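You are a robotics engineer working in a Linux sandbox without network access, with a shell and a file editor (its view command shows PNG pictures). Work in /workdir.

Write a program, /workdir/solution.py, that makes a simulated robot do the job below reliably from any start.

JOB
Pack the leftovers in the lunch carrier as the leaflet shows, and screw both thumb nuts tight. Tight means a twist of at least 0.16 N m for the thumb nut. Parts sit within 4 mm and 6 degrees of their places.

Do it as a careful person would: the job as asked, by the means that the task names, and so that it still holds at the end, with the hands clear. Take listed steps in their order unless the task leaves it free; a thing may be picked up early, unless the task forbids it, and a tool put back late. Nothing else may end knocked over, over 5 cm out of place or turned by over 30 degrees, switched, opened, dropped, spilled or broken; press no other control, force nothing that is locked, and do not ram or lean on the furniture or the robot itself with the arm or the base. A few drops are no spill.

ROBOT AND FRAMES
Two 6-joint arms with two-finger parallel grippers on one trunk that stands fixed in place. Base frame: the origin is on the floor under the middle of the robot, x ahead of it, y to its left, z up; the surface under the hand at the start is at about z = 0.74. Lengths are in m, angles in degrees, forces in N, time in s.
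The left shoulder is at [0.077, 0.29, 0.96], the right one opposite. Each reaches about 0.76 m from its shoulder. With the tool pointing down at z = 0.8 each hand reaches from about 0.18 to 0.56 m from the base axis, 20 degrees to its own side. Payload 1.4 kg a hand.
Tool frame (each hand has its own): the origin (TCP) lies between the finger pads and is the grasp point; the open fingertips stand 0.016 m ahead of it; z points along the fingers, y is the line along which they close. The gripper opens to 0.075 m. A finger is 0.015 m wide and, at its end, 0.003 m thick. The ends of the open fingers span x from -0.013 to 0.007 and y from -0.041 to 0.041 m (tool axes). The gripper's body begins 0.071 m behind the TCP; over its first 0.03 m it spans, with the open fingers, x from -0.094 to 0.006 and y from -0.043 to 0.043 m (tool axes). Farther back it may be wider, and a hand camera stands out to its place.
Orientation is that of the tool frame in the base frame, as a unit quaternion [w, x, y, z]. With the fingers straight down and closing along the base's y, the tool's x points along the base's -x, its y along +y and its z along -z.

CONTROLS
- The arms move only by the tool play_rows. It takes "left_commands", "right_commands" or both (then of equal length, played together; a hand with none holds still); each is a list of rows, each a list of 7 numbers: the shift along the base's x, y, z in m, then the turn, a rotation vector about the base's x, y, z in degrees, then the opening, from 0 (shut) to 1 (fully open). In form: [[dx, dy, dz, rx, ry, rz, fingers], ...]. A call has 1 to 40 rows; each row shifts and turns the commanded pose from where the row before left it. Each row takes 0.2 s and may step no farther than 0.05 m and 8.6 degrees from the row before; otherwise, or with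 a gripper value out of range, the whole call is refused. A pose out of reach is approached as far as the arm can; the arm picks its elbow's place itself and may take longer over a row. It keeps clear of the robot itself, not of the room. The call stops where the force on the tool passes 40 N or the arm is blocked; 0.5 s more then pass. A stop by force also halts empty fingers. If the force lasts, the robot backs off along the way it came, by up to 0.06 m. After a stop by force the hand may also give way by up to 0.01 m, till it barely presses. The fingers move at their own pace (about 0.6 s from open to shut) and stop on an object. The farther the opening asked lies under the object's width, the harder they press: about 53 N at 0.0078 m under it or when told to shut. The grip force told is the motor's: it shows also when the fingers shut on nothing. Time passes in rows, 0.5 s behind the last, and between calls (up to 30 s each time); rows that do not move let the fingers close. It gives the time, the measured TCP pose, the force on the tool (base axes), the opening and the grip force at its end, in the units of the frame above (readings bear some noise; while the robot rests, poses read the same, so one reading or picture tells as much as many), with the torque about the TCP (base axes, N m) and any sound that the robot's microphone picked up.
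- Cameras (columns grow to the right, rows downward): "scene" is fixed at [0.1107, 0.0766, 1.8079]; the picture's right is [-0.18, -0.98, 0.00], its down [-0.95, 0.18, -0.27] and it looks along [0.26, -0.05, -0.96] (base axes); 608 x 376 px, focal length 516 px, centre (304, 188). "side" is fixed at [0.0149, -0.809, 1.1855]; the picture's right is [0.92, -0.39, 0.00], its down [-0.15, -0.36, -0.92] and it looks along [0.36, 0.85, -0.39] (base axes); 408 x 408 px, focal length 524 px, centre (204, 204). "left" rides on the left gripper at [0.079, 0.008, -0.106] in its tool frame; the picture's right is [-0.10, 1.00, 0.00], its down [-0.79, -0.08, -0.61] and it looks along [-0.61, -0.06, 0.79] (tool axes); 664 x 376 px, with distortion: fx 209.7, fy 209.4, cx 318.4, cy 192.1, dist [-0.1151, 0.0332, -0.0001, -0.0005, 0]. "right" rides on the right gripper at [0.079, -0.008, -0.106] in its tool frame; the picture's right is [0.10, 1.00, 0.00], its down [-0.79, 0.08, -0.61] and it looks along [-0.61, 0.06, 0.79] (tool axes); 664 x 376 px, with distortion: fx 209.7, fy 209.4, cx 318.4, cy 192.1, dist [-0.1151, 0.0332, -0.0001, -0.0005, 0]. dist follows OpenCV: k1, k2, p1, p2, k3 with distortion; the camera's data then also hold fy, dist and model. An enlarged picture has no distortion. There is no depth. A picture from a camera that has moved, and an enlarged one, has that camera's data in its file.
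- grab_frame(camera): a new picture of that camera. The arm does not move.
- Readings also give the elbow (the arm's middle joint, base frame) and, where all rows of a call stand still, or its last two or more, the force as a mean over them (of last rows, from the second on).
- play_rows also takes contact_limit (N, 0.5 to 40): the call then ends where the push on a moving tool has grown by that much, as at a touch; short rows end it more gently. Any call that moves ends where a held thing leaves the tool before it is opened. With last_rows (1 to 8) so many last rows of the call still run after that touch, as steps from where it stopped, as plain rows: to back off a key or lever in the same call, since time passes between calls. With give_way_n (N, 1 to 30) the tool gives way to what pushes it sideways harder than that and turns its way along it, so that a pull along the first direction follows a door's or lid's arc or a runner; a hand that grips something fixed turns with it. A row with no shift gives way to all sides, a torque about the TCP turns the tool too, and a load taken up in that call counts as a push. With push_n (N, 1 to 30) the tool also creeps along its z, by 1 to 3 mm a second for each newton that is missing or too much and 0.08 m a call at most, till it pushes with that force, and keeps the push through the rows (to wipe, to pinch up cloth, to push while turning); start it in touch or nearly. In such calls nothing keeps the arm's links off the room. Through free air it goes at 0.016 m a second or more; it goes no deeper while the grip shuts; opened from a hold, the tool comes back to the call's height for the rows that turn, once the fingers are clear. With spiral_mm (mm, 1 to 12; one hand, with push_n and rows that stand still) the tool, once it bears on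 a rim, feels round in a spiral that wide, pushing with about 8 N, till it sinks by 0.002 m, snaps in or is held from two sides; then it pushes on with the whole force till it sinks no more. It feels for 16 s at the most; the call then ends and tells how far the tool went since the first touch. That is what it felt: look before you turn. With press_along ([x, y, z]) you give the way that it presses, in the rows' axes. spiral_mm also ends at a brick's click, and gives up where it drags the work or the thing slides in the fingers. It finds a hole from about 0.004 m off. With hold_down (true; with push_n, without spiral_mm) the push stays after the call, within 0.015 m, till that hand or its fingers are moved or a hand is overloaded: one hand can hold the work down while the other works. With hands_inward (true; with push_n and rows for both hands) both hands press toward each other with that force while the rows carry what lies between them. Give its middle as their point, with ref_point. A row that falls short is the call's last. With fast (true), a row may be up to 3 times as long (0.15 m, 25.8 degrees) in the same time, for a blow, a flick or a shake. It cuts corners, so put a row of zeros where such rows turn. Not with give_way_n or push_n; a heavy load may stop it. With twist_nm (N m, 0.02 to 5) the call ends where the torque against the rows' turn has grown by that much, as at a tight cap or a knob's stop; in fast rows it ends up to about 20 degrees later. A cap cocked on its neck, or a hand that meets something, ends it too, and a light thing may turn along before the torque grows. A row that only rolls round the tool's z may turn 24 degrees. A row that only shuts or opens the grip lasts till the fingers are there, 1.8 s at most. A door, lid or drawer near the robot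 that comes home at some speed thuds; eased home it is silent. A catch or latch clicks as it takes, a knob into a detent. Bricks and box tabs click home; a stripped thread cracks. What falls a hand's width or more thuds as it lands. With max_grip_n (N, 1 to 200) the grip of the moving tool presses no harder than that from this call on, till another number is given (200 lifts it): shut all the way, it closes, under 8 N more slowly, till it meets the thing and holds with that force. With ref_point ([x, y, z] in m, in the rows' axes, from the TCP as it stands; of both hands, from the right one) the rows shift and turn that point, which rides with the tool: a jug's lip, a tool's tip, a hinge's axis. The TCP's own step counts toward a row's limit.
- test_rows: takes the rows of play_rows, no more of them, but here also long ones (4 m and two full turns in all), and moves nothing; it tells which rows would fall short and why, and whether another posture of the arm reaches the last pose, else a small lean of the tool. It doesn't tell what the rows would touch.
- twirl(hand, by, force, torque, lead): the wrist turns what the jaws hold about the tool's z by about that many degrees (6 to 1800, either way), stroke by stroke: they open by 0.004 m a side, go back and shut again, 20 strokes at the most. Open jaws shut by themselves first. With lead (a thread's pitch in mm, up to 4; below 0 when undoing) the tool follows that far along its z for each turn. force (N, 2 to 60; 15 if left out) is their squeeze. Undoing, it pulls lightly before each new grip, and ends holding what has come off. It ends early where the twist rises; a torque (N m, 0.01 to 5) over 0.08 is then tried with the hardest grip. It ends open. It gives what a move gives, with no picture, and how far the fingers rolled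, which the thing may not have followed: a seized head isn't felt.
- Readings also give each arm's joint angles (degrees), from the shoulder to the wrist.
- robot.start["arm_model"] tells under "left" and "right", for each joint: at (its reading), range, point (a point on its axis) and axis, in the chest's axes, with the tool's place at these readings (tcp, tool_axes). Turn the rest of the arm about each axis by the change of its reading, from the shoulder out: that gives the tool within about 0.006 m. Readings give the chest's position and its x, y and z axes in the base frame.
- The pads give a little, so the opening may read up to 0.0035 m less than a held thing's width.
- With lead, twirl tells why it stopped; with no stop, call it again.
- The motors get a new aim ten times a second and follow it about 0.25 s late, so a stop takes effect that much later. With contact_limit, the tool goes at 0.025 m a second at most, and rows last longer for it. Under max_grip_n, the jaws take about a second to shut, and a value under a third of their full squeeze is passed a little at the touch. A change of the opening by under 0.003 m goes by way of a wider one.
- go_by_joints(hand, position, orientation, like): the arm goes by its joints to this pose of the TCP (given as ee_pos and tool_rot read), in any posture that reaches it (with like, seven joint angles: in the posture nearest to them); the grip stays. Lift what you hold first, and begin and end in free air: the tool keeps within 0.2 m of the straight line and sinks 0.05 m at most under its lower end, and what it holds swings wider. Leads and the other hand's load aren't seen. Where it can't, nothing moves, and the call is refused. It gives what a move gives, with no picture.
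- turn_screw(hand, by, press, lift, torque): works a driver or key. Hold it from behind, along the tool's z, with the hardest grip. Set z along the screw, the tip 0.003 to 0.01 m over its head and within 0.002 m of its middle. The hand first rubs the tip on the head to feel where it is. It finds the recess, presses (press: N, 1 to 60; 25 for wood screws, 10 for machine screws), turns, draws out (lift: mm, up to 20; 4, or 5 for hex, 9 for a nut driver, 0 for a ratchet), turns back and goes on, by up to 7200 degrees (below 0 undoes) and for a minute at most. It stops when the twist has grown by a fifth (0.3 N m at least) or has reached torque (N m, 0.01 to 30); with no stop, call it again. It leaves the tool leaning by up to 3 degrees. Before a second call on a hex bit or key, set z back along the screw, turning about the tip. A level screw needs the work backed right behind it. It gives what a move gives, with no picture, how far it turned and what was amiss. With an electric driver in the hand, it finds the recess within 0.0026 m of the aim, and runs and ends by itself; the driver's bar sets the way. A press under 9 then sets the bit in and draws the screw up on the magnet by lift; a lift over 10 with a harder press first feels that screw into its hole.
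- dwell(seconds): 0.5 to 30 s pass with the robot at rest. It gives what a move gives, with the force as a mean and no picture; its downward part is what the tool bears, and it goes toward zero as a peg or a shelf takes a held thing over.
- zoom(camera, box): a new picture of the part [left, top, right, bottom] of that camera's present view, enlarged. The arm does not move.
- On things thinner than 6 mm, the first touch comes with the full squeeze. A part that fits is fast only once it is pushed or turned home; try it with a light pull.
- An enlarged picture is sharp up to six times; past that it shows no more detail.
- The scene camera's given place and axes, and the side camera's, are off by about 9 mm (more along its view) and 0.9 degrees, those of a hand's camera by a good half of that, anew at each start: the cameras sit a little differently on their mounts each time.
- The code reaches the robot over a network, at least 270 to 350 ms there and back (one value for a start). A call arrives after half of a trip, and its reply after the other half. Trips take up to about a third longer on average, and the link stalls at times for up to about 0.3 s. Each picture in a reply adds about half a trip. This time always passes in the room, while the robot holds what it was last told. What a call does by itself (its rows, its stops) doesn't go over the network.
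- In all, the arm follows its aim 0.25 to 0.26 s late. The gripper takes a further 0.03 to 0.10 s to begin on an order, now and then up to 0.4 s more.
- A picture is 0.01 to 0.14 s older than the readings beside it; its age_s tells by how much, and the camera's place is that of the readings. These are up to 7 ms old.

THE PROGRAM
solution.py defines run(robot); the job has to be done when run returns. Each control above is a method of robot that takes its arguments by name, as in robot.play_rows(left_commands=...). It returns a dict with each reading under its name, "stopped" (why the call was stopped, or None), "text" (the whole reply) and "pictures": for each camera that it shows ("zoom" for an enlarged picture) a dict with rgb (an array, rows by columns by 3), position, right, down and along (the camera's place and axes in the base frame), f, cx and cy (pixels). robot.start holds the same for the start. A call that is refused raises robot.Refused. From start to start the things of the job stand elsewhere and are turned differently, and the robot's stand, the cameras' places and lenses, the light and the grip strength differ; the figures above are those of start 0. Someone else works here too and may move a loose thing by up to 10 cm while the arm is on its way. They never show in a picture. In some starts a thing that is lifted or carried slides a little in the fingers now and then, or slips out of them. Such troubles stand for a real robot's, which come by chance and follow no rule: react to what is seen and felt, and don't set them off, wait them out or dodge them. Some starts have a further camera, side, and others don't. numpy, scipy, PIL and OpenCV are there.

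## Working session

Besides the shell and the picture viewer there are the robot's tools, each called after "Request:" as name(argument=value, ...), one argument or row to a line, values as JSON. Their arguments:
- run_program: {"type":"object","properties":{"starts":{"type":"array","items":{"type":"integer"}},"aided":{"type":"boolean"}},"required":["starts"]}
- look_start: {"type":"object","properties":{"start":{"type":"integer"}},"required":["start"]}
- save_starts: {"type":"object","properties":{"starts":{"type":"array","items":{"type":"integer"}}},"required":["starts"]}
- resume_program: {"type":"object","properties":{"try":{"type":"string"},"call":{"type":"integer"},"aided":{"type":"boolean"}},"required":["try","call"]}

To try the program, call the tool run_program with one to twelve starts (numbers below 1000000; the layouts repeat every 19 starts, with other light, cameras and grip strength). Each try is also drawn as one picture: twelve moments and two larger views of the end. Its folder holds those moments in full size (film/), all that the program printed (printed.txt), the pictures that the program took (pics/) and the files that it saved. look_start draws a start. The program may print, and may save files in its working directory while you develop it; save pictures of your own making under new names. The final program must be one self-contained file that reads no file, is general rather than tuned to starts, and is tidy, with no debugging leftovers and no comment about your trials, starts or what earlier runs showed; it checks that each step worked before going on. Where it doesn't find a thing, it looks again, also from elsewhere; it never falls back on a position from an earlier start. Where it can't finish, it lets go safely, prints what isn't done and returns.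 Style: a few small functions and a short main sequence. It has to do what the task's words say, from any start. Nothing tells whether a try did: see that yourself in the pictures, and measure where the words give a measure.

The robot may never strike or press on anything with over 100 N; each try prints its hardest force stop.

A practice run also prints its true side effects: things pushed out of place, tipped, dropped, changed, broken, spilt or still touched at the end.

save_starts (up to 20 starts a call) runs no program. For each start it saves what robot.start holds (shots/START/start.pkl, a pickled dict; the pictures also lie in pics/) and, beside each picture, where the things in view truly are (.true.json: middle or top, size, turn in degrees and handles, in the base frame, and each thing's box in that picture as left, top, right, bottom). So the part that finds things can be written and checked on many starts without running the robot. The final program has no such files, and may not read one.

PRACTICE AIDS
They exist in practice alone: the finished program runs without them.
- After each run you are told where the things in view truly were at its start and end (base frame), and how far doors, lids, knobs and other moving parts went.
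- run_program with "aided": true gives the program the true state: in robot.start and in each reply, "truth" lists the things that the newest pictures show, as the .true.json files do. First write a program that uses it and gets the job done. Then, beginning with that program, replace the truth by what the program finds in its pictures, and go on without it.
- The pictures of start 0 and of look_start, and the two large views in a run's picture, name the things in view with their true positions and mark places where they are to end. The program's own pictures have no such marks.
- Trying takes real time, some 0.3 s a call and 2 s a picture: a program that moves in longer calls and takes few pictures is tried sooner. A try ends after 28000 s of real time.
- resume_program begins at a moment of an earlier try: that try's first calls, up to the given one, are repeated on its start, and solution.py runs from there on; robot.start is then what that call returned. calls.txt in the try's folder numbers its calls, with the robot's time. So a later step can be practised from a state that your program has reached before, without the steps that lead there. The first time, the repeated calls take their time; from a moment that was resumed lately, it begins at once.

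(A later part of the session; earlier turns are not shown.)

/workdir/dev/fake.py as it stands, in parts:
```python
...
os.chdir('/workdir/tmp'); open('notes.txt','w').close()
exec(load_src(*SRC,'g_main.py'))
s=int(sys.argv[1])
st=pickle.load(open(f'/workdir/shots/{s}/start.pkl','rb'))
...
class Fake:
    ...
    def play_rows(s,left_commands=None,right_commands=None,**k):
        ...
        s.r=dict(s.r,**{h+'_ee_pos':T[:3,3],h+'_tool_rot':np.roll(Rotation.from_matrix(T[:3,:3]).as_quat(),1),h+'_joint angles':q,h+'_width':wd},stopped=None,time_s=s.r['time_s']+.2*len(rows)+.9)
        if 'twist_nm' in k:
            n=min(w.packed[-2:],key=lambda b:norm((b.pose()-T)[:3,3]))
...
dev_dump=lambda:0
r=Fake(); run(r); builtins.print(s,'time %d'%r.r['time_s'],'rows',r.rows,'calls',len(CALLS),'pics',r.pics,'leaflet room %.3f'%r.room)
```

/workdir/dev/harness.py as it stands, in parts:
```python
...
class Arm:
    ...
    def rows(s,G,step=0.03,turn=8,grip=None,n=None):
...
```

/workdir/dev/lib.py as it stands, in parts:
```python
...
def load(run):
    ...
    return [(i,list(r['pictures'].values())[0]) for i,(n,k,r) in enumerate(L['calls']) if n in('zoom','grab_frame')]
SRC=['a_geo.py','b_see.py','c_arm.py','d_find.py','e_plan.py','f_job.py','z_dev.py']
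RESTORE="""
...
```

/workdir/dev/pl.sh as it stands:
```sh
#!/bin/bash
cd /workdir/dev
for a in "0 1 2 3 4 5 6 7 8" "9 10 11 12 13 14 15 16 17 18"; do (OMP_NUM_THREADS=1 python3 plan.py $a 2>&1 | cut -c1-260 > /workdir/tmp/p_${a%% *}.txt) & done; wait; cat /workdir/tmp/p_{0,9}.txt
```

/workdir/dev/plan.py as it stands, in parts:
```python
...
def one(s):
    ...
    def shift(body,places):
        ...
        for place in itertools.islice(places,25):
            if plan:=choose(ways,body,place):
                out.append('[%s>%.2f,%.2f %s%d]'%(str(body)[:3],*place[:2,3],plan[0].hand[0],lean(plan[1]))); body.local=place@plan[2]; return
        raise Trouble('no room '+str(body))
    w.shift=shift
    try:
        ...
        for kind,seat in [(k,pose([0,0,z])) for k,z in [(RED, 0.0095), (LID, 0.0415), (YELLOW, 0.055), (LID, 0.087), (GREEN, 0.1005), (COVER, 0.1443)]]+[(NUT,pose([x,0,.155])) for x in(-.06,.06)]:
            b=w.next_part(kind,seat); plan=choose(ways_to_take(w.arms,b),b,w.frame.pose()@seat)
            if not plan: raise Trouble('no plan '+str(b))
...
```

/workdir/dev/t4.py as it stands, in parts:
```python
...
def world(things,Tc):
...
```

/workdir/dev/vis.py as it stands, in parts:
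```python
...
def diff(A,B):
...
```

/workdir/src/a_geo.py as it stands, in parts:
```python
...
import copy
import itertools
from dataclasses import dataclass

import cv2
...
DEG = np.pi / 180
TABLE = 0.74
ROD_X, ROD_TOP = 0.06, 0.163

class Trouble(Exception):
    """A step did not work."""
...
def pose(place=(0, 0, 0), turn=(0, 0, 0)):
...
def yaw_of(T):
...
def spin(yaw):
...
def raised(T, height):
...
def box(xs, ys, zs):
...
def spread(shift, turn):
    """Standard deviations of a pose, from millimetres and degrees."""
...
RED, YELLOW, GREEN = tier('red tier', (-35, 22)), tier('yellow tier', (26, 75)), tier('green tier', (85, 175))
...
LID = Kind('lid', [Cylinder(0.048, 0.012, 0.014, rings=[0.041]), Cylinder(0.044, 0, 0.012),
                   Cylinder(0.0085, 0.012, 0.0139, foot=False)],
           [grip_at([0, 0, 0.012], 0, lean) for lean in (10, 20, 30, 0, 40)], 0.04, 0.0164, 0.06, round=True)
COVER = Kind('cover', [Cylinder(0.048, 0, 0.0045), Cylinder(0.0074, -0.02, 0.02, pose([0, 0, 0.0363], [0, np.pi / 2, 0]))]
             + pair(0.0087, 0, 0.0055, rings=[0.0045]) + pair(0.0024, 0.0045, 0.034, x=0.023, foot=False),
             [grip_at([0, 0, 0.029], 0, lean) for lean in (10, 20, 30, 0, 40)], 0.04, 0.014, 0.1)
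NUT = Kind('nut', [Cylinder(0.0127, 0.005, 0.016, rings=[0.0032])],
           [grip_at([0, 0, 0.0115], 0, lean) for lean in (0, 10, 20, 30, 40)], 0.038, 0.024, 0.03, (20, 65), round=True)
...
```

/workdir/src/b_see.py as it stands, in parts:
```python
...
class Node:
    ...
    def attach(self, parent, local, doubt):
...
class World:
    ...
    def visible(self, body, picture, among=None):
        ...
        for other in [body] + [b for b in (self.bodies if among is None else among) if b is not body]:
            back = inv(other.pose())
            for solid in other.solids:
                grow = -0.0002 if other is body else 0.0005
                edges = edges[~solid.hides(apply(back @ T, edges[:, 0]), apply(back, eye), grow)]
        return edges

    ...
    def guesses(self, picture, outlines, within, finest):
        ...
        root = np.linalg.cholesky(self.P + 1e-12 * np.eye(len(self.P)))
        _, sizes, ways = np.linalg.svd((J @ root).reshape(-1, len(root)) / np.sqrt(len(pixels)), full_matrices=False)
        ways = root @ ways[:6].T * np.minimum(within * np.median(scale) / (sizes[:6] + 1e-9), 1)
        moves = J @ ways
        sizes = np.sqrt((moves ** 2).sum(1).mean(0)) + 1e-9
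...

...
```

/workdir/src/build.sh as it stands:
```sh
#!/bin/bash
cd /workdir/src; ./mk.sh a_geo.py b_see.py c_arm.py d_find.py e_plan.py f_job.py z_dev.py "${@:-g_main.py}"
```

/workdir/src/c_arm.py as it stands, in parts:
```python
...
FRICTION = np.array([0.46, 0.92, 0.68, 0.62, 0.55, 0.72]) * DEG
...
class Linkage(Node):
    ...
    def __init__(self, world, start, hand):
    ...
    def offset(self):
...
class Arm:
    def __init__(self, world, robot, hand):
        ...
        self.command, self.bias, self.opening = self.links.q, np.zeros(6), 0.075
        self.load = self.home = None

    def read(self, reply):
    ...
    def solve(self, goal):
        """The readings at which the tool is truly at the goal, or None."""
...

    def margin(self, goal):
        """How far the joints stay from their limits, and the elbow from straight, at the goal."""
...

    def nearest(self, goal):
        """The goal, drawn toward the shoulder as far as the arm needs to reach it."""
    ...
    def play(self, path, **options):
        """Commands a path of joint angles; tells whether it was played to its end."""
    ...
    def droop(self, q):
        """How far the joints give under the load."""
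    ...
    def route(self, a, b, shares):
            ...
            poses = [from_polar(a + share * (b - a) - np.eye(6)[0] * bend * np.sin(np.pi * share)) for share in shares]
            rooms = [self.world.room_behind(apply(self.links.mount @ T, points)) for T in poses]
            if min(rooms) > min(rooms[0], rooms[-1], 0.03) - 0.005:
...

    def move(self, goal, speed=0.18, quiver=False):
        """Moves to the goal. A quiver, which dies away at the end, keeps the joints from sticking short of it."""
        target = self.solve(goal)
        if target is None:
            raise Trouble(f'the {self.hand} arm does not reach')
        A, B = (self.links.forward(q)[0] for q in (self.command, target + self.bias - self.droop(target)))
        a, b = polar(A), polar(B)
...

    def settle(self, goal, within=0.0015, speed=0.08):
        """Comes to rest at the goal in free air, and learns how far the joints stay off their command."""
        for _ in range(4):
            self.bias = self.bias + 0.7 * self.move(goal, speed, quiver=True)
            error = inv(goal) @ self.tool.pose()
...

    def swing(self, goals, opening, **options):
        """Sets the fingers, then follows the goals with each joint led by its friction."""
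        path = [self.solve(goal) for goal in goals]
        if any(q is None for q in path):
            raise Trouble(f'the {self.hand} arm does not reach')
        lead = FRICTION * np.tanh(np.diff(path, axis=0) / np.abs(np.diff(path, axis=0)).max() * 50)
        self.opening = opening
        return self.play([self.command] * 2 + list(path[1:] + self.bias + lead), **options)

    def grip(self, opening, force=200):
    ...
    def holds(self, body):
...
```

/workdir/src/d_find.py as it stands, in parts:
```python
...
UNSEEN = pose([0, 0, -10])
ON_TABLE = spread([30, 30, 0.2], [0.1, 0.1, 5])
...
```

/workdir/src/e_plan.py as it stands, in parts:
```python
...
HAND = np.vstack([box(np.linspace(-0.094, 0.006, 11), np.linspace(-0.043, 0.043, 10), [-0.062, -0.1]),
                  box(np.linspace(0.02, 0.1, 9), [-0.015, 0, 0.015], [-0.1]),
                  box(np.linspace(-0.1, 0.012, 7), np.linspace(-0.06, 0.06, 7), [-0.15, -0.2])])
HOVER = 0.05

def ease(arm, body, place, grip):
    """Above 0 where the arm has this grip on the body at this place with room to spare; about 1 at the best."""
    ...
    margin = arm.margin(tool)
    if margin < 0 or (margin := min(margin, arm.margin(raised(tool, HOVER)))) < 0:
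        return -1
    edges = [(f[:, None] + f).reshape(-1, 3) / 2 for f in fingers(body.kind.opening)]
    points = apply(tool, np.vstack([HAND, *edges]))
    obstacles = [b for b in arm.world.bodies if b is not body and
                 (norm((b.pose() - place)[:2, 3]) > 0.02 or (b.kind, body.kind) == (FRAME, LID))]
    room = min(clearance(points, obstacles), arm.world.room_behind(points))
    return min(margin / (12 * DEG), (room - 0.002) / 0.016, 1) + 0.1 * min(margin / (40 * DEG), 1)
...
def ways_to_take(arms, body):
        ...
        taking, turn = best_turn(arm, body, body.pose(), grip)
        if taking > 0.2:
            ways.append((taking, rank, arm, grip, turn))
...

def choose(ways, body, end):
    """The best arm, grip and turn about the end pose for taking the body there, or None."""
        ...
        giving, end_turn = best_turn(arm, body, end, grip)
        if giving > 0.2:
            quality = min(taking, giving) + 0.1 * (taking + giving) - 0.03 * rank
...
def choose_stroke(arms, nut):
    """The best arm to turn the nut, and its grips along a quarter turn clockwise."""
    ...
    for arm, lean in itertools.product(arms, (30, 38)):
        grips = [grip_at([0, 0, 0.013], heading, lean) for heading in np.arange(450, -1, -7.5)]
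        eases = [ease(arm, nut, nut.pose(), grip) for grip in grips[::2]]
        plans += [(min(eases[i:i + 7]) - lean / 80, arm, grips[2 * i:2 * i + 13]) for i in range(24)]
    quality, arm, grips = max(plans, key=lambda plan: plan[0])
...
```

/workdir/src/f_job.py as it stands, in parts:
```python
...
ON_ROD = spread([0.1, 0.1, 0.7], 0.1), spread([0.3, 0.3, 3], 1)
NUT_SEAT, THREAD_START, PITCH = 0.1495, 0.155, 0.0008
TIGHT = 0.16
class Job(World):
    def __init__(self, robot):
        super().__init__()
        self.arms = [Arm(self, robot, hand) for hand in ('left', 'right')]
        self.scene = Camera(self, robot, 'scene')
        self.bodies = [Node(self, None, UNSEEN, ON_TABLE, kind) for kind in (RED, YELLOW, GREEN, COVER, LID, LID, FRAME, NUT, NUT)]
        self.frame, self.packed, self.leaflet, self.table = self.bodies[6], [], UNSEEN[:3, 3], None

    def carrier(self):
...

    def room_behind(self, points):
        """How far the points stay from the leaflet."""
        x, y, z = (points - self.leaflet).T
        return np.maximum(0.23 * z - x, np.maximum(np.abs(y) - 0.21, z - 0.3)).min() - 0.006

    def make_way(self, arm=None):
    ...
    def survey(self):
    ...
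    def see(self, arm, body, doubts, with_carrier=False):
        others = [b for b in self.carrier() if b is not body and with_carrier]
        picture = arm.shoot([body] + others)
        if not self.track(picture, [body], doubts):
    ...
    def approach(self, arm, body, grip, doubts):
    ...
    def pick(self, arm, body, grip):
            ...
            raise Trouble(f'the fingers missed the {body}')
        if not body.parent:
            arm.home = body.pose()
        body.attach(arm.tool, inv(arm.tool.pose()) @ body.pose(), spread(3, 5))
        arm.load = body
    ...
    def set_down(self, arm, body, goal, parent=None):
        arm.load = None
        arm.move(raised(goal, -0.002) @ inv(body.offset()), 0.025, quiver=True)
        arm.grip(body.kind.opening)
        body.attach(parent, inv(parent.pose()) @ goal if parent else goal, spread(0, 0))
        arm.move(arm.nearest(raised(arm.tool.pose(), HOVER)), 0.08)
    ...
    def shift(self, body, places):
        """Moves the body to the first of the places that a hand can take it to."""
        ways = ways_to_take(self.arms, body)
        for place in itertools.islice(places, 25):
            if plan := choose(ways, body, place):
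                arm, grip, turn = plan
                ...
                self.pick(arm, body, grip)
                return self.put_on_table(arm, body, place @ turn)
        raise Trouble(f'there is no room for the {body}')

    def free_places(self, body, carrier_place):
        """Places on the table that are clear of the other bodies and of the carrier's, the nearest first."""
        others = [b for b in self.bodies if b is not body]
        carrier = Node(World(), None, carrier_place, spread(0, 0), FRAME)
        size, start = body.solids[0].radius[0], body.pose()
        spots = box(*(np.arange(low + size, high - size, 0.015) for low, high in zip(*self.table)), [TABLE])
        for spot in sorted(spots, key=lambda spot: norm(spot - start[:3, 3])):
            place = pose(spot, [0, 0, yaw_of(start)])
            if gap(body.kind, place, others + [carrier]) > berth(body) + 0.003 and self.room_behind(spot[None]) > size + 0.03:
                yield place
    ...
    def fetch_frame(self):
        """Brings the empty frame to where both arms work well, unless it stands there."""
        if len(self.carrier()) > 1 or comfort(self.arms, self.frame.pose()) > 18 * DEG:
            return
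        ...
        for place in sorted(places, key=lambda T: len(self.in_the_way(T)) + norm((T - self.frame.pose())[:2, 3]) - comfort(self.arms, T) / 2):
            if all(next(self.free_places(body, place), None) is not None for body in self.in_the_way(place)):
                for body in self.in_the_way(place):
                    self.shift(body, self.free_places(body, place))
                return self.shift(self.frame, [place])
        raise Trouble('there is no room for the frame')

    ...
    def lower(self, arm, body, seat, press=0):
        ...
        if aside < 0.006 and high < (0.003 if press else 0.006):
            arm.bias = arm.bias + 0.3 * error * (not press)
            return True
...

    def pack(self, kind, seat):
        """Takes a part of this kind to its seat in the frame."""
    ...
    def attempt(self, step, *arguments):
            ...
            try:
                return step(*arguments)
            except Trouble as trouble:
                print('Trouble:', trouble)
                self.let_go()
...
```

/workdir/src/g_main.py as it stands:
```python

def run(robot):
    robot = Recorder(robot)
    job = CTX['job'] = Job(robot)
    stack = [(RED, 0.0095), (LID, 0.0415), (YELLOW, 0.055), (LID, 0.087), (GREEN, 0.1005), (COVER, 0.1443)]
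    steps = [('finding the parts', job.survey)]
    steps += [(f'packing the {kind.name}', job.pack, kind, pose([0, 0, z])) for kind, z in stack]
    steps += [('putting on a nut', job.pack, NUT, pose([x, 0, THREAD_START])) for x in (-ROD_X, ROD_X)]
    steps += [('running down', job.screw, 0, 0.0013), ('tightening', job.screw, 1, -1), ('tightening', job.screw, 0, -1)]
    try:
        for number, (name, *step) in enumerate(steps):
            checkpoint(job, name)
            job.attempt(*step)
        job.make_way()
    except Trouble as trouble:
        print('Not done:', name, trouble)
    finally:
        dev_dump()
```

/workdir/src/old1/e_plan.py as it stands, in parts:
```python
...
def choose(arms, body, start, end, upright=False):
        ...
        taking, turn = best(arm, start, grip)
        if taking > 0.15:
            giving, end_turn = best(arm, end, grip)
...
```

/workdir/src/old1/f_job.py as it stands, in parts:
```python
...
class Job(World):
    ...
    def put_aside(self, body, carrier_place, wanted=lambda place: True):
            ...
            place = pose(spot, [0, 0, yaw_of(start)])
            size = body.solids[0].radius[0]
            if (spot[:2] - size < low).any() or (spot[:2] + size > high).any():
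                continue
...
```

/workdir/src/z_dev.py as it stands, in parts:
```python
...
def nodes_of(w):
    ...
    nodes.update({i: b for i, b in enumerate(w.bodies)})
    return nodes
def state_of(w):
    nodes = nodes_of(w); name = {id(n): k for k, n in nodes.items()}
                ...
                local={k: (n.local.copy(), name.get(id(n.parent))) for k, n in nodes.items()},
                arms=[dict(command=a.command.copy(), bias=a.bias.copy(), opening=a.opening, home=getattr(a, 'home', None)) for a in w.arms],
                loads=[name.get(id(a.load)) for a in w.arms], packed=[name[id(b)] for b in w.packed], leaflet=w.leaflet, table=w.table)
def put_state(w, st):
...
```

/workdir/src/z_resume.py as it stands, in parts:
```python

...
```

```bash
cd /workdir/dev; python3 - <<'E'
from lib import *
import numpy as np
B=[]
for s in (0,2,3,9,12,13,14):
    L=load(f'015_start{s}')
    B+=[a['bias'] for p in L['points'].values() for a in p['arms']]
B=np.degrees(B); print(np.round(B.mean(0),2),np.round(B.std(0),2),np.round(np.abs(B).max(0),2))
E
cd ../src; python3 - <<'E'
def sub(f,a,b):
    s=open(f).read(); assert a in s,(f,a); open(f,'w').write(s.replace(a,b))
sub('b_see.py',"""        _, sizes, ways = np.linalg.svd((J @ root).reshape(-1, len(root)) / np.sqrt(len(pixels)), full_matrices=False)
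        ways = root @ ways[:6].T * np.minimum(within * np.median(scale) / (sizes[:6] + 1e-9), 1)
""","""        sway = (J @ root).reshape(-1, len(root))
        squares, ways = (a[..., :-7:-1] for a in np.linalg.eigh(sway.T @ sway / len(pixels)))
        ways = root @ ways * np.minimum(within * np.median(scale) / np.sqrt(np.abs(squares) + 1e-12), 1)
""")
sub('b_see.py',"""            back = inv(other.pose())
            for solid in other.solids:
                grow = -0.0002 if other is body else 0.0005
                edges""","""            grow, sink = (-0.0002, 0) if other is body else (0.0005, 0.004)
            back = inv(raised(other.pose(), -sink))
            for solid in other.solids:
                edges""")
sub('e_plan.py',"""                  box(np.linspace(-0.1, 0.012, 7), np.linspace(-0.06, 0.06, 7), [-0.15, -0.2])])
""","""                  box(np.linspace(-0.1, 0.012, 7), np.linspace(-0.06, 0.06, 7), [-0.15, -0.2]),
                  *(np.linspace([-0.025, y, -0.008], [-0.095, y, -0.055], 9) for y in (-0.01, 0.01))])
SIGHT = np.linspace([0.02, 0, -0.02], [0.079, 0, -0.106], 12)
""")
sub('e_plan.py',"""    if margin < 0 or (margin := min(margin, arm.margin(raised(tool, HOVER)))) < 0:
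        return -1""","""    lift = max(HOVER, TABLE + ABOVE_RODS - place[2, 3]) if place[2, 3] > TABLE + 0.005 else HOVER
    if margin < 0 or (margin := min(margin, arm.margin(raised(tool, lift)))) < 0:
        return -1""")
sub('e_plan.py',"np.vstack([HAND, *edges])","np.vstack([HAND, SIGHT, *edges])")
sub('e_plan.py',"arm.world.room_behind(points)","arm.world.room(points)")
sub('a_geo.py',"ROD_X, ROD_TOP = 0.06, 0.163","ROD_X, ROD_TOP, ABOVE_RODS = 0.06, 0.163, 0.178")
sub('e_plan.py',"""np.arange(450, -1, -7.5)]
        eases = [ease(arm, nut, nut.pose(), grip) for grip in grips[::2]]
        plans += [(min(eases[i:i + 7]) - lean / 80, arm, grips[2 * i:2 * i + 13]) for i in range(24)]""","""np.arange(450, -1, -3.75)]
        eases = [ease(arm, nut, nut.pose(), grip) for grip in grips[::4]]
        plans += [(min(eases[i:i + 7]) - lean / 80, arm, grips[4 * i:4 * i + 25]) for i in range(24)]""")
sub('c_arm.py',"self.world.room_behind(","self.world.room(")
sub('c_arm.py',"""        target = self.solve(goal)
        if target is None:
            raise Trouble(f'the {self.hand} arm does not reach')
        A, B""","""        target = self.reach(goal)
        A, B""")
sub('c_arm.py',"""    def margin(self, goal):""","""    def reach(self, goal):
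        q = self.solve(goal)
        if q is None or np.abs(q - np.clip(q, *self.links.limits.T)).max() > 1 * DEG:
            raise Trouble(f'the {self.hand} arm does not reach')
        return q

    def learn(self, error):
        \"\"\"Keeps track of how far the joints stay off their command.\"\"\"
        self.bias = np.clip(self.bias + error, -2.5 * DEG, 2.5 * DEG)

    def margin(self, goal):""")
sub('c_arm.py',"""        \"\"\"Comes to rest at the goal in free air, and learns how far the joints stay off their command.\"\"\"
        for _ in range(4):
            self.bias = self.bias + 0.7 * self.move(goal, speed, quiver=True)""","""        \"\"\"Comes to rest at the goal in free air.\"\"\"
        for _ in range(4):
            self.learn(0.7 * self.move(goal, speed, quiver=True))""")
sub('c_arm.py',"""    def swing(self, goals, opening, **options):
        \"\"\"Sets the fingers, then follows the goals with each joint led by its friction.\"\"\"
        path = [self.solve(goal) for goal in goals]
        if any(q is None for q in path):
            raise Trouble(f'the {self.hand} arm does not reach')
        lead = FRICTION * np.tanh(np.diff(path, axis=0) / np.abs(np.diff(path, axis=0)).max() * 50)
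        self.opening = opening
        return self.play([self.command] * 2 + list(path[1:] + self.bias + lead), **options)
""","""    def swing(self, goals, opening, rest=0, **options):
        \"\"\"Sets the fingers, follows the goals with each joint led by its friction, and rests for some rows.\"\"\"
        path = np.array([self.reach(goal) for goal in goals])
        steps = np.diff(path, axis=0)
        path = list(path[1:] + self.bias + FRICTION * np.tanh(50 * steps / np.abs(steps).max()))
        self.opening = opening
        return self.play([self.command] * 2 + path + path[-1:] * rest, **options)
""")
sub('c_arm.py',"        self.load = self.home = None","        self.load, self.idle_twists = None, []")
f='f_job.py'
sub(f,'''    def room_behind(self, points):
        """How far the points stay from the leaflet."""
        x, y, z = (points - self.leaflet).T
        return np.maximum(0.23 * z - x, np.maximum(np.abs(y) - 0.21, z - 0.3)).min() - 0.006
''','''    def room(self, points):
        """How far the points stay from the leaflet and from the robot's trunk."""
        x, y, z = (points - self.leaflet).T
        leaflet = np.max([0.23 * z - x, np.abs(y) - 0.21, z - 0.3], axis=0) - 0.006
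        return min(leaflet.min(), np.maximum(points[:, 0] - 0.18, points[:, 2] - 0.85).min())
''')
sub(f,"self.room_behind(spot[None])","self.room(spot[None])")
sub(f,"""        others = [b for b in self.carrier() if b is not body and with_carrier]
""","""        if body is arm.load and not arm.holds(body):
            raise Trouble(f'the {body} slipped')
        others = [b for b in self.carrier() if b is not body and with_carrier]
""")
sub(f,"""        if not body.parent:
            arm.home = body.pose()
""","""        if not body.parent:
            self.homes[body] = body.pose()
""")
sub(f,"self.frame, self.packed, self.leaflet, self.table = self.bodies[6], [], UNSEEN[:3, 3], None","self.frame, self.leaflet, self.table = self.bodies[6], UNSEEN[:3, 3], None\n        self.homes, self.seats, self.packed = {}, {}, []")
sub(f,"            arm.bias = arm.bias + 0.3 * error * (not press)","            arm.learn(0.3 * error * (not press))")
sub(f,'''    def free_places(self, body, carrier_place):
        """Places on the table that are clear of the other bodies and of the carrier's, the nearest first."""''','''    def free_places(self, body, carrier_place, near):
        """Places on the table that are clear of the other bodies and of the carrier's, the nearest to a pose first."""''')
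sub(f,"""        size, start = body.solids[0].radius[0], body.pose()
""","""        size = body.solids[0].radius[0]
""")
sub(f,"""norm(spot - start[:3, 3])):
            place = pose(spot, [0, 0, yaw_of(start)])""","""norm(spot - near[:3, 3])):
            place = pose(spot, [0, 0, yaw_of(near)])""")
sub(f,"self.free_places(body, place)","self.free_places(body, place, body.pose())")
s=open(f).read()
a=s.index("    def pack(self, kind, seat):")
s=s[:a]+'''    def plan(self, body, seat):
        """An arm, grip and turn that take the body to the seat; if there is none, it is handed over by way of the table."""
        end = self.frame.pose() @ seat
        for handed_over in (False, True):
            if plan := choose(ways_to_take(self.arms, body), body, end):
                return plan
            if handed_over:
                raise Trouble(f'no hand can take the {body} to the frame')
            self.shift(body, self.free_places(body, self.frame.pose(), pose([-0.12, 0, 0]) @ end))

    def bring(self, body, seat):
        arm, grip, turn = self.plan(body, seat)
        log('pack', body, arm.hand, np.round(grip[:3, 3], 3), round(np.degrees(np.arccos(-grip[2, 2]))))
        self.pick(arm, body, grip)
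        seat = self.seats[body] = seat @ turn
        above = raised(seat, ABOVE_RODS - seat[2, 3])
        self.carry(arm, body, self.frame.pose() @ above)
        self.align(arm, body, above, 0.003)
        height = self.enter(arm, body, seat)
        while height > 0.005:
            height = max(height - 0.055, 0.005)
            if not self.lower(arm, body, raised(seat, height)):
                raise Trouble(f'the {body} sticks on the rods')
        self.set_down(arm, body, self.frame.pose() @ seat, self.frame)

    def sits(self, body):
        aside, high = self.miss(body, self.seats.get(body, UNSEEN))
        return aside < 0.005 and abs(high) < 0.003

    def pack(self, kind, seat):
        """Takes a part of this kind to its seat in the frame."""
        self.fetch_frame()
        body = self.next_part(kind, seat)
        if not self.sits(body):
            self.bring(body, seat)
        if not self.sits(body):
            raise Trouble(f'the {body} does not sit right')
        if kind is NUT:
            body.attach(self.frame, seat, spread([0.2, 0.2, 1], 0.2))
        self.packed.append(body)

    def play_of(self, nut):
        """The gap between the nut and the cover's ear."""
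        cover = next(body for body in self.packed if body.kind is COVER)
        return (inv(cover.pose()) @ nut.pose())[2, 3] - 0.0052

    def strain(self, arm, nut):
        """Turns the held nut on in small steps; gives the twist, less the joints' friction, that it then bears."""
        grip = inv(nut.pose()) @ arm.tool.pose()
        for angle in np.arange(0, 9, 1.5):
            arm.swing([nut.pose() @ spin(-a * DEG) @ grip for a in (angle, angle + 1.5)], 0, rest=8)
            twist = arm.twist - np.median(arm.idle_twists or [0.15])
            tell('c%4.1f %.2f' % (angle + 1.5, twist), arm, nut)
            if twist > 1.5 * TIGHT:
                break
        return twist

    def stroke(self, arm, nut, grips):
        """Turns the nut by up to a quarter turn and goes back; tells whether it is tight."""
        loose = self.play_of(nut) > 0.0005
        tools = [nut.pose() @ grip for grip in grips[::1 + loose]]
        free = arm.swing([raised(tool, -0.001) for tool in tools], 0, max_grip_n=35, twist_nm=1.5 * TIGHT)
        tell('fwd ', arm, nut)
        if not arm.holds(nut):
            raise Trouble('the fingers missed the nut')
        if free and loose:
            arm.idle_twists.append(arm.twist)
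        tight = not free and self.strain(arm, nut) > 1.5 * TIGHT
        reached = min(range(2, len(grips)), key=lambda i: norm(nut.pose() @ grips[i] - arm.tool.pose()))
        nut.local = raised(nut.local, -PITCH / 4 * reached / (len(grips) - 1))
        arm.swing([nut.pose() @ grip for grip in grips[reached // 2 * 2::-2]], NUT.opening)
        arm.learn(0.5 * (arm.reach(nut.pose() @ grips[0]) - arm.links.q))
        return tight

    def screw(self, number, play=-1):
        """Turns a nut till it is tight, or has no more than this play."""
        nut = [body for body in self.packed if body.kind is NUT][number]
        arm, grips = choose_stroke(self.arms, nut)
        log('screw', arm.hand, round(np.degrees(np.arccos(-grips[0][2, 2]))))
        self.approach(arm, nut, grips[0], ON_ROD)
        for count in range(1, 61):
            if self.play_of(nut) < play or self.stroke(arm, nut, grips):
                break
            if count % 4 == 0:
                self.see(arm, nut, ON_ROD, True)
                note('play %.1f' % (1000 * self.play_of(nut)), arm, nut)
        else:
            raise Trouble('the nut does not get tight')
        self.see(arm, nut, ON_ROD, True)
        note('end %.1f' % (1000 * self.play_of(nut)), arm, nut)
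        arm.move(arm.nearest(raised(arm.tool.pose(), HOVER)), 0.08)
        if self.play_of(nut) > max(play, 0) + 0.001:
            raise Trouble('the nut is not down on the cover')

    def put_back(self, arm, body):
        """Leaves the held body on its seat if it is there, or else where it was taken from."""
        if self.sits(body):
            return self.set_down(arm, body, self.frame.pose() @ self.seats[body], self.frame)
        self.carry(arm, body, self.homes[body])
        arm.settle(raised(self.homes[body], 0.015) @ inv(body.offset()), 0.004, 0.12)
        self.set_down(arm, body, self.homes[body])

    def let_go(self):
        """Puts down what a hand still holds, and takes the hands away."""
        for arm in self.arms:
            for _ in range(3):
                if arm.load and arm.holds(arm.load):
                    with suppress(Trouble):
                        self.put_back(arm, arm.load)
            if arm.load:
                arm.load.attach(None, arm.load.pose(), ON_TABLE)
                arm.load = None
            if arm.opening == 0:
                arm.grip(min(arm.width + 0.018, 0.075))
        self.make_way()

    def attempt(self, step, *arguments):
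        """Does a step; after a trouble it lets go, looks at everything anew and tries again."""
        for tries in range(6):
            try:
                if tries:
                    self.let_go()
                    self.survey()
                return step(*arguments)
            except (Trouble, self.robot.Refused) as trouble:
                print('Trouble:', trouble)
        return False
'''
s=s.replace("""                return step(*arguments)
""","""                step(*arguments)
                return True
""")
s=s.replace("""        super().__init__()
        self.arms""","""        super().__init__()
        self.robot = robot
        self.arms""")
s=s.replace("""        arm.load = None
        arm.move(raised(goal, -0.002) @ inv(body.offset()), 0.025, quiver=True)
        arm.grip(body.kind.opening)
""","""        arm.move(raised(goal, -0.002) @ inv(body.offset()), 0.025, quiver=True, borne=False)
        arm.grip(body.kind.opening)
        arm.load = None
""")
open(f,'w').write(s)
sub('c_arm.py',"def move(self, goal, speed=0.18, quiver=False):","def move(self, goal, speed=0.18, quiver=False, borne=True):")
sub('c_arm.py',"target + self.bias - self.droop(target)))","target + self.bias - self.droop(target) * borne))")
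sub('a_geo.py',"import itertools\n","import itertools\nfrom contextlib import suppress\n")
sub('z_dev.py',"opening=a.opening, home=getattr(a, 'home', None))","opening=a.opening, idle_twists=list(a.idle_twists))")
sub('z_dev.py',"leaflet=w.leaflet,","homes={name[id(b)]: T for b, T in w.homes.items()}, seats={name[id(b)]: T for b, T in w.seats.items()}, leaflet=w.leaflet,")
sub('z_dev.py',"    return nodes\ndef checkpoint","    for key in ('homes', 'seats'): setattr(w, key, {nodes[k]: T for k, T in st.get(key, {}).items()})\n    return nodes\ndef checkpoint")
open('g_main.py','w').write('''

def run(robot):
    robot = Recorder(robot)
    job = CTX['job'] = Job(robot)
    stack = [(RED, 0.0095), (LID, 0.0415), (YELLOW, 0.055), (LID, 0.087), (GREEN, 0.1005), (COVER, 0.1443)]
    steps = [('finding the parts', job.survey)]
    steps += [(f'packing the {kind.name}', job.pack, kind, pose([0, 0, z])) for kind, z in stack]
    steps += [('putting on a nut', job.pack, NUT, pose([x, 0, THREAD_START])) for x in (-ROD_X, ROD_X)]
    steps += [('running down', job.screw, 0, 0.0013)] + [('tightening', job.screw, number) for number in (1, 0, 1)]
    try:
        while steps and (checkpoint(job, steps[0][0]) or job.attempt(*steps[0][1:])):
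            del steps[0]
        with suppress(Trouble, robot.Refused):
            job.let_go()
        print('Not done: ' + ', '.join(step[0] for step in steps) if steps else 'Done.')
    finally:
        dev_dump()
''')
E
sed -i 's/room_behind/room/g' ../dev/plan.py ../dev/fake.py; python3 - <<'E'
s=open('/workdir/dev/plan.py').read()
s=s.replace("plan=choose(ways_to_take(w.arms,b),b,w.frame.pose()@seat)","plan=w.plan(b,seat)")
open('/workdir/dev/plan.py','w').write(s)
s=open('/workdir/dev/fake.py').read()
s=s.replace("        if 'twist_nm' in k:","        s.r[h+'_ft_torque']=[0,0,.5 if len(rows)==11 else .1]\n        if 'twist_nm' in k:")
open('/workdir/dev/fake.py','w').write(s)
E
./build.sh; cd ../dev; ./pl.sh
```

```text
[ 0.1  -0.04 -0.13  0.22  0.1   0.23] [0.32 0.33 0.42 0.41 0.39 0.57] [1.45 1.31 1.16 1.49 1.65 2.69]
 0 c33 r:l20/11,10 l:r30/11,8 y:l20/9,10 l:r30/11,10 g:l20/11,10 c:r30/11,10 n:l20/9,7 n:r20/11,8 S:l30 h0/0.6 S:r30 h90/0.6 12s
 1 c33 r:l30/10,10 l:r30/11,8 y:l30/11,10 l:r30/11,10 g:l30/10,10 c:r30/10,10 n:l20/11,7 n:r20/11,7 S:l30 h-1/0.6 S:r30 h89/0.6 12s
 2 c27 r:l20/10,10 l:l30/11,8 y:l20/10,10 l:r30/11,10 g:l20/10,10 c:r40/11,10 n:l20/11,8 n:l30/11,5 S:l30 h0/0.6 S:r30 h91/0.6 12s
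 3 c-180 [lid>0.39,-0.24 r10] [fra>0.44,0.00 l20] r:l20/11,10 l:r30/11,8 y:l20/10,10 l:r30/11,10 g:l20/10,10 c:r30/10,10 n:l30/10,7 n:l30/11,5 S:l30 h-14/0.6 S:r30 h105/0.6 21s
 4 c33 r:l20/11,10 l:r30/11,8 y:l20/9,10 l:r30/11,10 g:l20/10,10 c:r30/10,10 n:l40/4,7 n:r20/11,8 S:l30 h0/0.6 S:r30 h90/0.6 11s
 5 c33 r:l20/11,10 l:r30/11,8 y:l20/8,10 l:r30/11,10 g:l20/10,10 c:r30/10,10 n:l20/11,7 n:r20/11,8 S:l30 h0/0.6 S:r30 h90/0.6 12s
 6 c18 r:l30/11,10 l:r30/11,8 y:l30/10,10 l:r30/11,10 g:l30/10,10 c:r40/10,5 n:l30/7,7 n:r30/11,7 S:l38 h0/0.6 S:r38 h90/0.6 13s
 7 c1 [fra>0.48,0.01 l20] r:l20/11,10 l:l30/11,8 y:l20/10,10 l:r30/11,10 g:l20/11,10 c:r40/10,10 n:l20/11,7 n:r20/11,7 S:l30 h0/0.6 S:r30 h90/0.6 19s
 8 c33 r:l20/11,10 l:r30/11,8 y:l20/11,10 l:r30/11,10 g:l20/10,10 c:r30/10,10 n:l20/11,7 n:r20/11,8 S:l30 h0/0.6 S:r30 h90/0.6 12s
 9 c9 [nut>0.37,-0.01 r0] [fra>0.48,0.00 l20] r:l30/11,10 l:l30/11,8 y:l30/11,10 l:r30/11,10 g:l30/10,10 c:r40/10,10 n:l20/11,7 n:r20/9,7 S:l30 h0/0.6 S:r30 h90/0.6 21s
10 c35 r:l20/11,10 l:l30/11,8 y:l20/11,10 l:r30/11,10 g:l20/10,10 c:r30/10,10 n:l20/11,8 n:l30/11,5 S:l30 h0/0.6 S:r30 h91/0.6 12s
11 c-180 [nut>0.40,0.04 l10] [fra>0.50,0.00 l20] r:l30/11,10 l:l30/11,8 y:l30/6,10 l:r30/11,10 g:l30/10,10 c:r40/10,10 n:l30/11,7 n:r30/10,7 S:l30 h0/0.6 S:r30 h90/0.6 21s
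12 c-180 [fra>0.40,0.04 l20] r:l20/10,10 l:l20/11,8 y:l20/10,10 l:r30/11,10 g:l20/10,10 c:r30/11,10 n:l10/11,8 n:r40/10,7 S:l30 h0/0.6 S:r30 h105/0.6 16s
13 c30 r:l20/2,9 l:l30/10,8 y:l30/11,10 l:r30/11,10 g:r20/10,10 c:r30/10,10 n:l20/11,7 n:r20/11,7 S:l30 h-4/0.6 S:r30 h85/0.6 13s
14 c33 r:l20/11,10 l:r30/11,8 y:l20/11,10 l:r30/11,10 g:l20/10,10 c:r30/10,10 n:l20/11,7 n:l30/11,4 S:l30 h0/0.6 S:r30 h90/0.6 12s
15 c33 r:l20/10,10 l:r30/11,8 y:l20/11,10 l:r30/11,10 g:l20/10,10 c:r30/10,10 n:l30/10,7 n:l30/11,4 S:l30 h0/0.6 S:r30 h90/0.6 12s
16 c32 [red>0.30,0.28 l20] r:l30/10,10 l:r30/10,8 y:l30/10,10 l:r30/10,10 g:r20/11,10 c:r30/10,10 n:l20/11,7 n:r20/11,8 S:l30 h-3/0.6 S:r30 h102/0.6 14s
17 c-180 [fra>0.48,0.00 l20] r:l30/11,10 l:r30/11,8 y:l30/10,10 l:r30/11,10 g:l30/10,10 c:r40/10,10 n:l20/11,7 n:r20/11,7 S:l30 h0/0.6 S:r30 h90/0.6 17s
18 c33 r:l20/11,10 l:r30/11,8 y:l20/11,10 l:r30/11,10 g:l20/10,10 c:r30/10,10 n:l20/11,7 n:l30/10,4 S:l30 h0/0.6 S:r30 h90/0.6 12s
```

```bash
cd /workdir/src; python3 - <<'E'
def sub(f,a,b):
    s=open(f).read(); assert a in s,(f,a); open(f,'w').write(s.replace(a,b))
f='f_job.py'
s=open(f).read()
a=s.index("    def plan(self, body, seat):"); b=s.index("    def bring(self")
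s=s[:a]+'''    def plan(self, body, seat):
        """An arm, grip and turn that take the body to the seat. If none does so with ease, it goes by way of the table."""
        end, ways = self.frame.pose() @ seat, ways_to_take(self.arms, body)
        if not choose(ways, body, end, min(0.55, max(way[0] for way in ways) - 0.15)):
            self.shift(body, self.free_places(body, self.frame.pose(), pose([-0.12, 0, 0]) @ end))
            end, ways = self.frame.pose() @ seat, ways_to_take(self.arms, body)
        if plan := choose(ways, body, end, 0.15):
            return plan
        raise Trouble(f'no hand can take the {body} to the frame')

'''+s[b:]
open(f,'w').write(s)
sub(f,'''        """Moves the body to the first of the places that a hand can take it to."""''','''        """Moves the body to the first of the places that a hand can take it to; tells whether there was one."""''')
sub(f,"if plan := choose(ways, body, place):","if plan := choose(ways, body, place, min(0.55, max(way[0] for way in ways) - 0.05)):")
sub(f,"""                return self.put_on_table(arm, body, place @ turn)
        raise Trouble(f'there is no room for the {body}')""","""                self.put_on_table(arm, body, place @ turn)
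                return True
        return False""")
sub(f,"""                for body in self.in_the_way(place):
                    self.shift(body, self.free_places(body, place, body.pose()))
                return self.shift(self.frame, [place])
""","""                cleared = all(self.shift(body, self.free_places(body, place, body.pose())) for body in self.in_the_way(place))
                if cleared and self.shift(self.frame, [place]):
                    return
""")
sub(f,"> 18 * DEG:","> 20 * DEG:")
sub('e_plan.py',"def choose(ways, body, end):","def choose(ways, body, end, least):")
sub('e_plan.py',"        if giving > 0.2:","        if min(taking, giving) > max(least, 0.1):")
sub('e_plan.py',"        if taking > 0.2:","        if taking > 0.15:")
s=open('../dev/plan.py').read()
s=s.replace("if plan:=choose(ways,body,place):","if plan:=choose(ways,body,place, min(0.55, max(way[0] for way in ways) - 0.05)):").replace("body.local=place@plan[2]; return","body.local=place@plan[2]; return True").replace("        raise Trouble('no room '+str(body))\n","        out.append('(no room)'); return False\n")
open('../dev/plan.py','w').write(s)
E
cat > x5.py <<'E'

def run(robot):
    robot = Recorder(robot)
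    job = resumed(robot, '015_start14', 390)
    try:
        for number in (0, 1, 0, 1):
            job.attempt(job.screw, number)
        nut = job.packed[-1]
        arm, grips = choose_stroke(job.arms, nut)
        job.approach(arm, nut, grips[0], ON_ROD)
        arm.grip(0, 200)
        for k in range(1, 14):
            arm.swing([nut.pose() @ spin(-a * DEG) @ grips[0] for a in (2 * k - 2, 2 * k)], 0, rest=8)
            tell('c%4.1f' % (2 * k), arm, nut); log('   ', short(robot.last, arm.hand))
    finally:
        dev_dump()
E
./build.sh z_resume.py x5.py; cd ../dev; ./pl.sh | grep "\[\|!!\|/[0-5],\|,[0-5] "; (for k in 2 3 4 5 6 7; do MOVE=1 SEED=$k ./pl.sh; done > ../tmp/moves.txt 2>&1 &)
```

```text
 2 c27 r:l20/10,10 l:l30/11,8 y:l20/10,10 l:r30/11,10 g:l20/10,10 c:r40/11,10 n:l20/11,8 [nut>0.35,-0.02 l0] n:r30/11,7 S:l30 h0/0.6 S:r30 h91/0.6 19s
 3 c-180 [lid>0.39,-0.24 r10] [fra>0.44,0.00 l20] r:l20/11,10 l:r30/11,8 y:l20/10,10 l:r30/11,10 g:l20/10,10 c:r30/10,10 n:l30/10,7 [nut>0.35,-0.08 l10] n:r20/10,8 S:l30 h-14/0.6 S:r30 h105/0.6 27s
 4 c33 r:l20/11,10 l:r30/11,8 y:l20/9,10 l:r30/11,10 g:l20/10,10 c:r30/10,10 n:l40/4,7 n:r20/11,8 S:l30 h0/0.6 S:r30 h90/0.6 16s
 6 c18 [nut>0.37,-0.05 r0] [fra>0.47,0.00 l20] r:l20/11,10 l:r30/11,8 y:l20/10,10 l:r30/11,10 g:l20/11,10 c:r40/10,10 n:l20/11,7 n:r20/11,7 S:l30 h0/0.6 S:r30 h90/0.6 27s
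 7 c1 [fra>0.48,0.01 l20] r:l20/11,10 l:l30/11,8 y:l20/10,10 l:r30/11,10 g:l20/11,10 c:r40/10,10 n:l20/11,7 n:r20/11,7 S:l30 h0/0.6 S:r30 h90/0.6 26s
 9 c9 [nut>0.37,-0.01 r0] [fra>0.48,0.00 l20] r:l30/11,10 l:l30/11,8 y:l30/11,10 l:r30/11,10 g:l30/10,10 c:r40/10,10 n:l20/11,7 n:r20/9,7 S:l30 h0/0.6 S:r30 h90/0.6 27s
10 c35 r:l20/11,10 l:l30/11,8 y:l20/11,10 l:r30/11,10 g:l20/10,10 c:r30/10,10 n:l20/11,8 [nut>0.34,-0.06 l10] n:r20/11,7 S:l30 h0/0.6 S:r30 h91/0.6 20s
11 c-180 [nut>0.40,0.04 l10] [fra>0.50,0.00 l20] r:l30/11,10 l:l30/11,8 y:l30/6,10 l:r30/11,10 g:l30/10,10 c:r40/10,10 n:l30/11,7 n:r30/10,7 S:l30 h0/0.6 S:r30 h90/0.6 26s
12 c-180 [fra>0.40,0.04 l20] r:l20/10,10 l:l20/11,8 y:l20/10,10 l:r30/11,10 g:l20/10,10 c:r30/11,10 n:l10/11,8 n:r40/10,7 S:l30 h0/0.6 S:r30 h105/0.6 20s
13 c30 [red>0.38,-0.08 l10] r:r20/11,10 l:l30/10,8 y:l30/11,10 l:r30/11,10 g:r20/10,10 c:r30/10,10 n:l20/11,7 n:r20/11,7 S:l30 h-4/0.6 S:r30 h85/0.6 21s
14 c33 r:l20/11,10 l:r30/11,8 y:l20/11,10 l:r30/11,10 g:l20/10,10 c:r30/10,10 n:l20/11,7 [nut>0.35,-0.08 l10] n:r20/11,8 S:l30 h0/0.6 S:r30 h90/0.6 22s
15 c33 r:l20/10,10 l:r30/11,8 y:l20/11,10 l:r30/11,10 g:l20/10,10 c:r30/10,10 n:l30/10,7 [nut>0.34,-0.07 l10] n:r20/11,8 S:l30 h0/0.6 S:r30 h90/0.6 21s
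16 c32 [red>0.30,0.28 l20] r:l30/10,10 l:r30/10,8 y:l30/10,10 l:r30/10,10 g:r20/11,10 c:r30/10,10 n:l20/11,7 n:r20/11,8 S:l30 h-3/0.6 S:r30 h102/0.6 19s
17 c-180 [fra>0.48,0.00 l20] r:l30/11,10 l:r30/11,8 y:l30/10,10 l:r30/11,10 g:l30/10,10 c:r40/10,10 n:l20/11,7 n:r20/11,7 S:l30 h0/0.6 S:r30 h90/0.6 22s
18 c33 r:l20/11,10 l:r30/11,8 y:l20/11,10 l:r30/11,10 g:l20/10,10 c:r30/10,10 n:l20/11,7 [nut>0.34,-0.07 l10] n:r20/11,8 S:l30 h0/0.6 S:r30 h90/0.6 20s
```

Request:
resume_program(
  try="015_start14",
  call=390,
  aided=true,
)

```text
start 14: the program ran to its end; ended at 1710 s after 167 calls; force stops 0; side effects: lt nut1 is still touched; picture: runs/018_start14/film.png
truly, at the start (base frame, m): carrier frame middle [0.464, -0.01, 0.821], turned -90.0 degrees; fried rice tier middle [0.414, 0.397, 0.762], turned -20.0 degrees; chicken tier middle [0.482, 0.173, 0.762], turned -93.0 degrees; broccoli tier middle [0.341, 0.164, 0.762], turned -94.0 degrees; inner lid middle [0.339, -0.158, 0.747], turned -89.0 degrees; inner lid middle [0.363, -0.28, 0.747], turned -91.0 degrees; carrier cover middle [0.479, -0.187, 0.762], turned -89.0 degrees; thumb nut middle [0.349, -0.013, 0.748], turned 38.0 degrees; thumb nut middle [0.426, 0.281, 0.748], turned 5.0 degrees; carrier leaflet middle [0.608, -0.01, 0.888], turned -90.0 degrees
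truly, at the end (base frame, m): carrier frame middle [0.446, -0.016, 0.822], turned -120.0 degrees; fried rice tier middle [0.447, -0.016, 0.772], turned -119.0 degrees; chicken tier middle [0.446, -0.016, 0.817], turned -119.0 degrees; broccoli tier middle [0.445, -0.015, 0.863], turned -119.0 degrees; inner lid middle [0.447, -0.015, 0.789], turned -103.0 degrees; inner lid middle [0.445, -0.016, 0.834], turned -61.0 degrees; carrier cover middle [0.445, -0.015, 0.906], turned -119.0 degrees; thumb nut middle [0.416, -0.068, 0.898], turned -7.0 degrees; thumb nut middle [0.475, 0.037, 0.897], turned 43.0 degrees; carrier leaflet middle [0.608, -0.01, 0.888], turned -90.0 degrees; short log middle [0.404, -0.63, 0.754], turned -3.0 degrees; window log middle [0.334, -0.76, 0.754], turned -92.0 degrees; door log middle [0.394, -0.76, 0.754], turned -87.0 degrees; window log middle [0.459, -0.76, 0.754], turned -88.0 degrees
```

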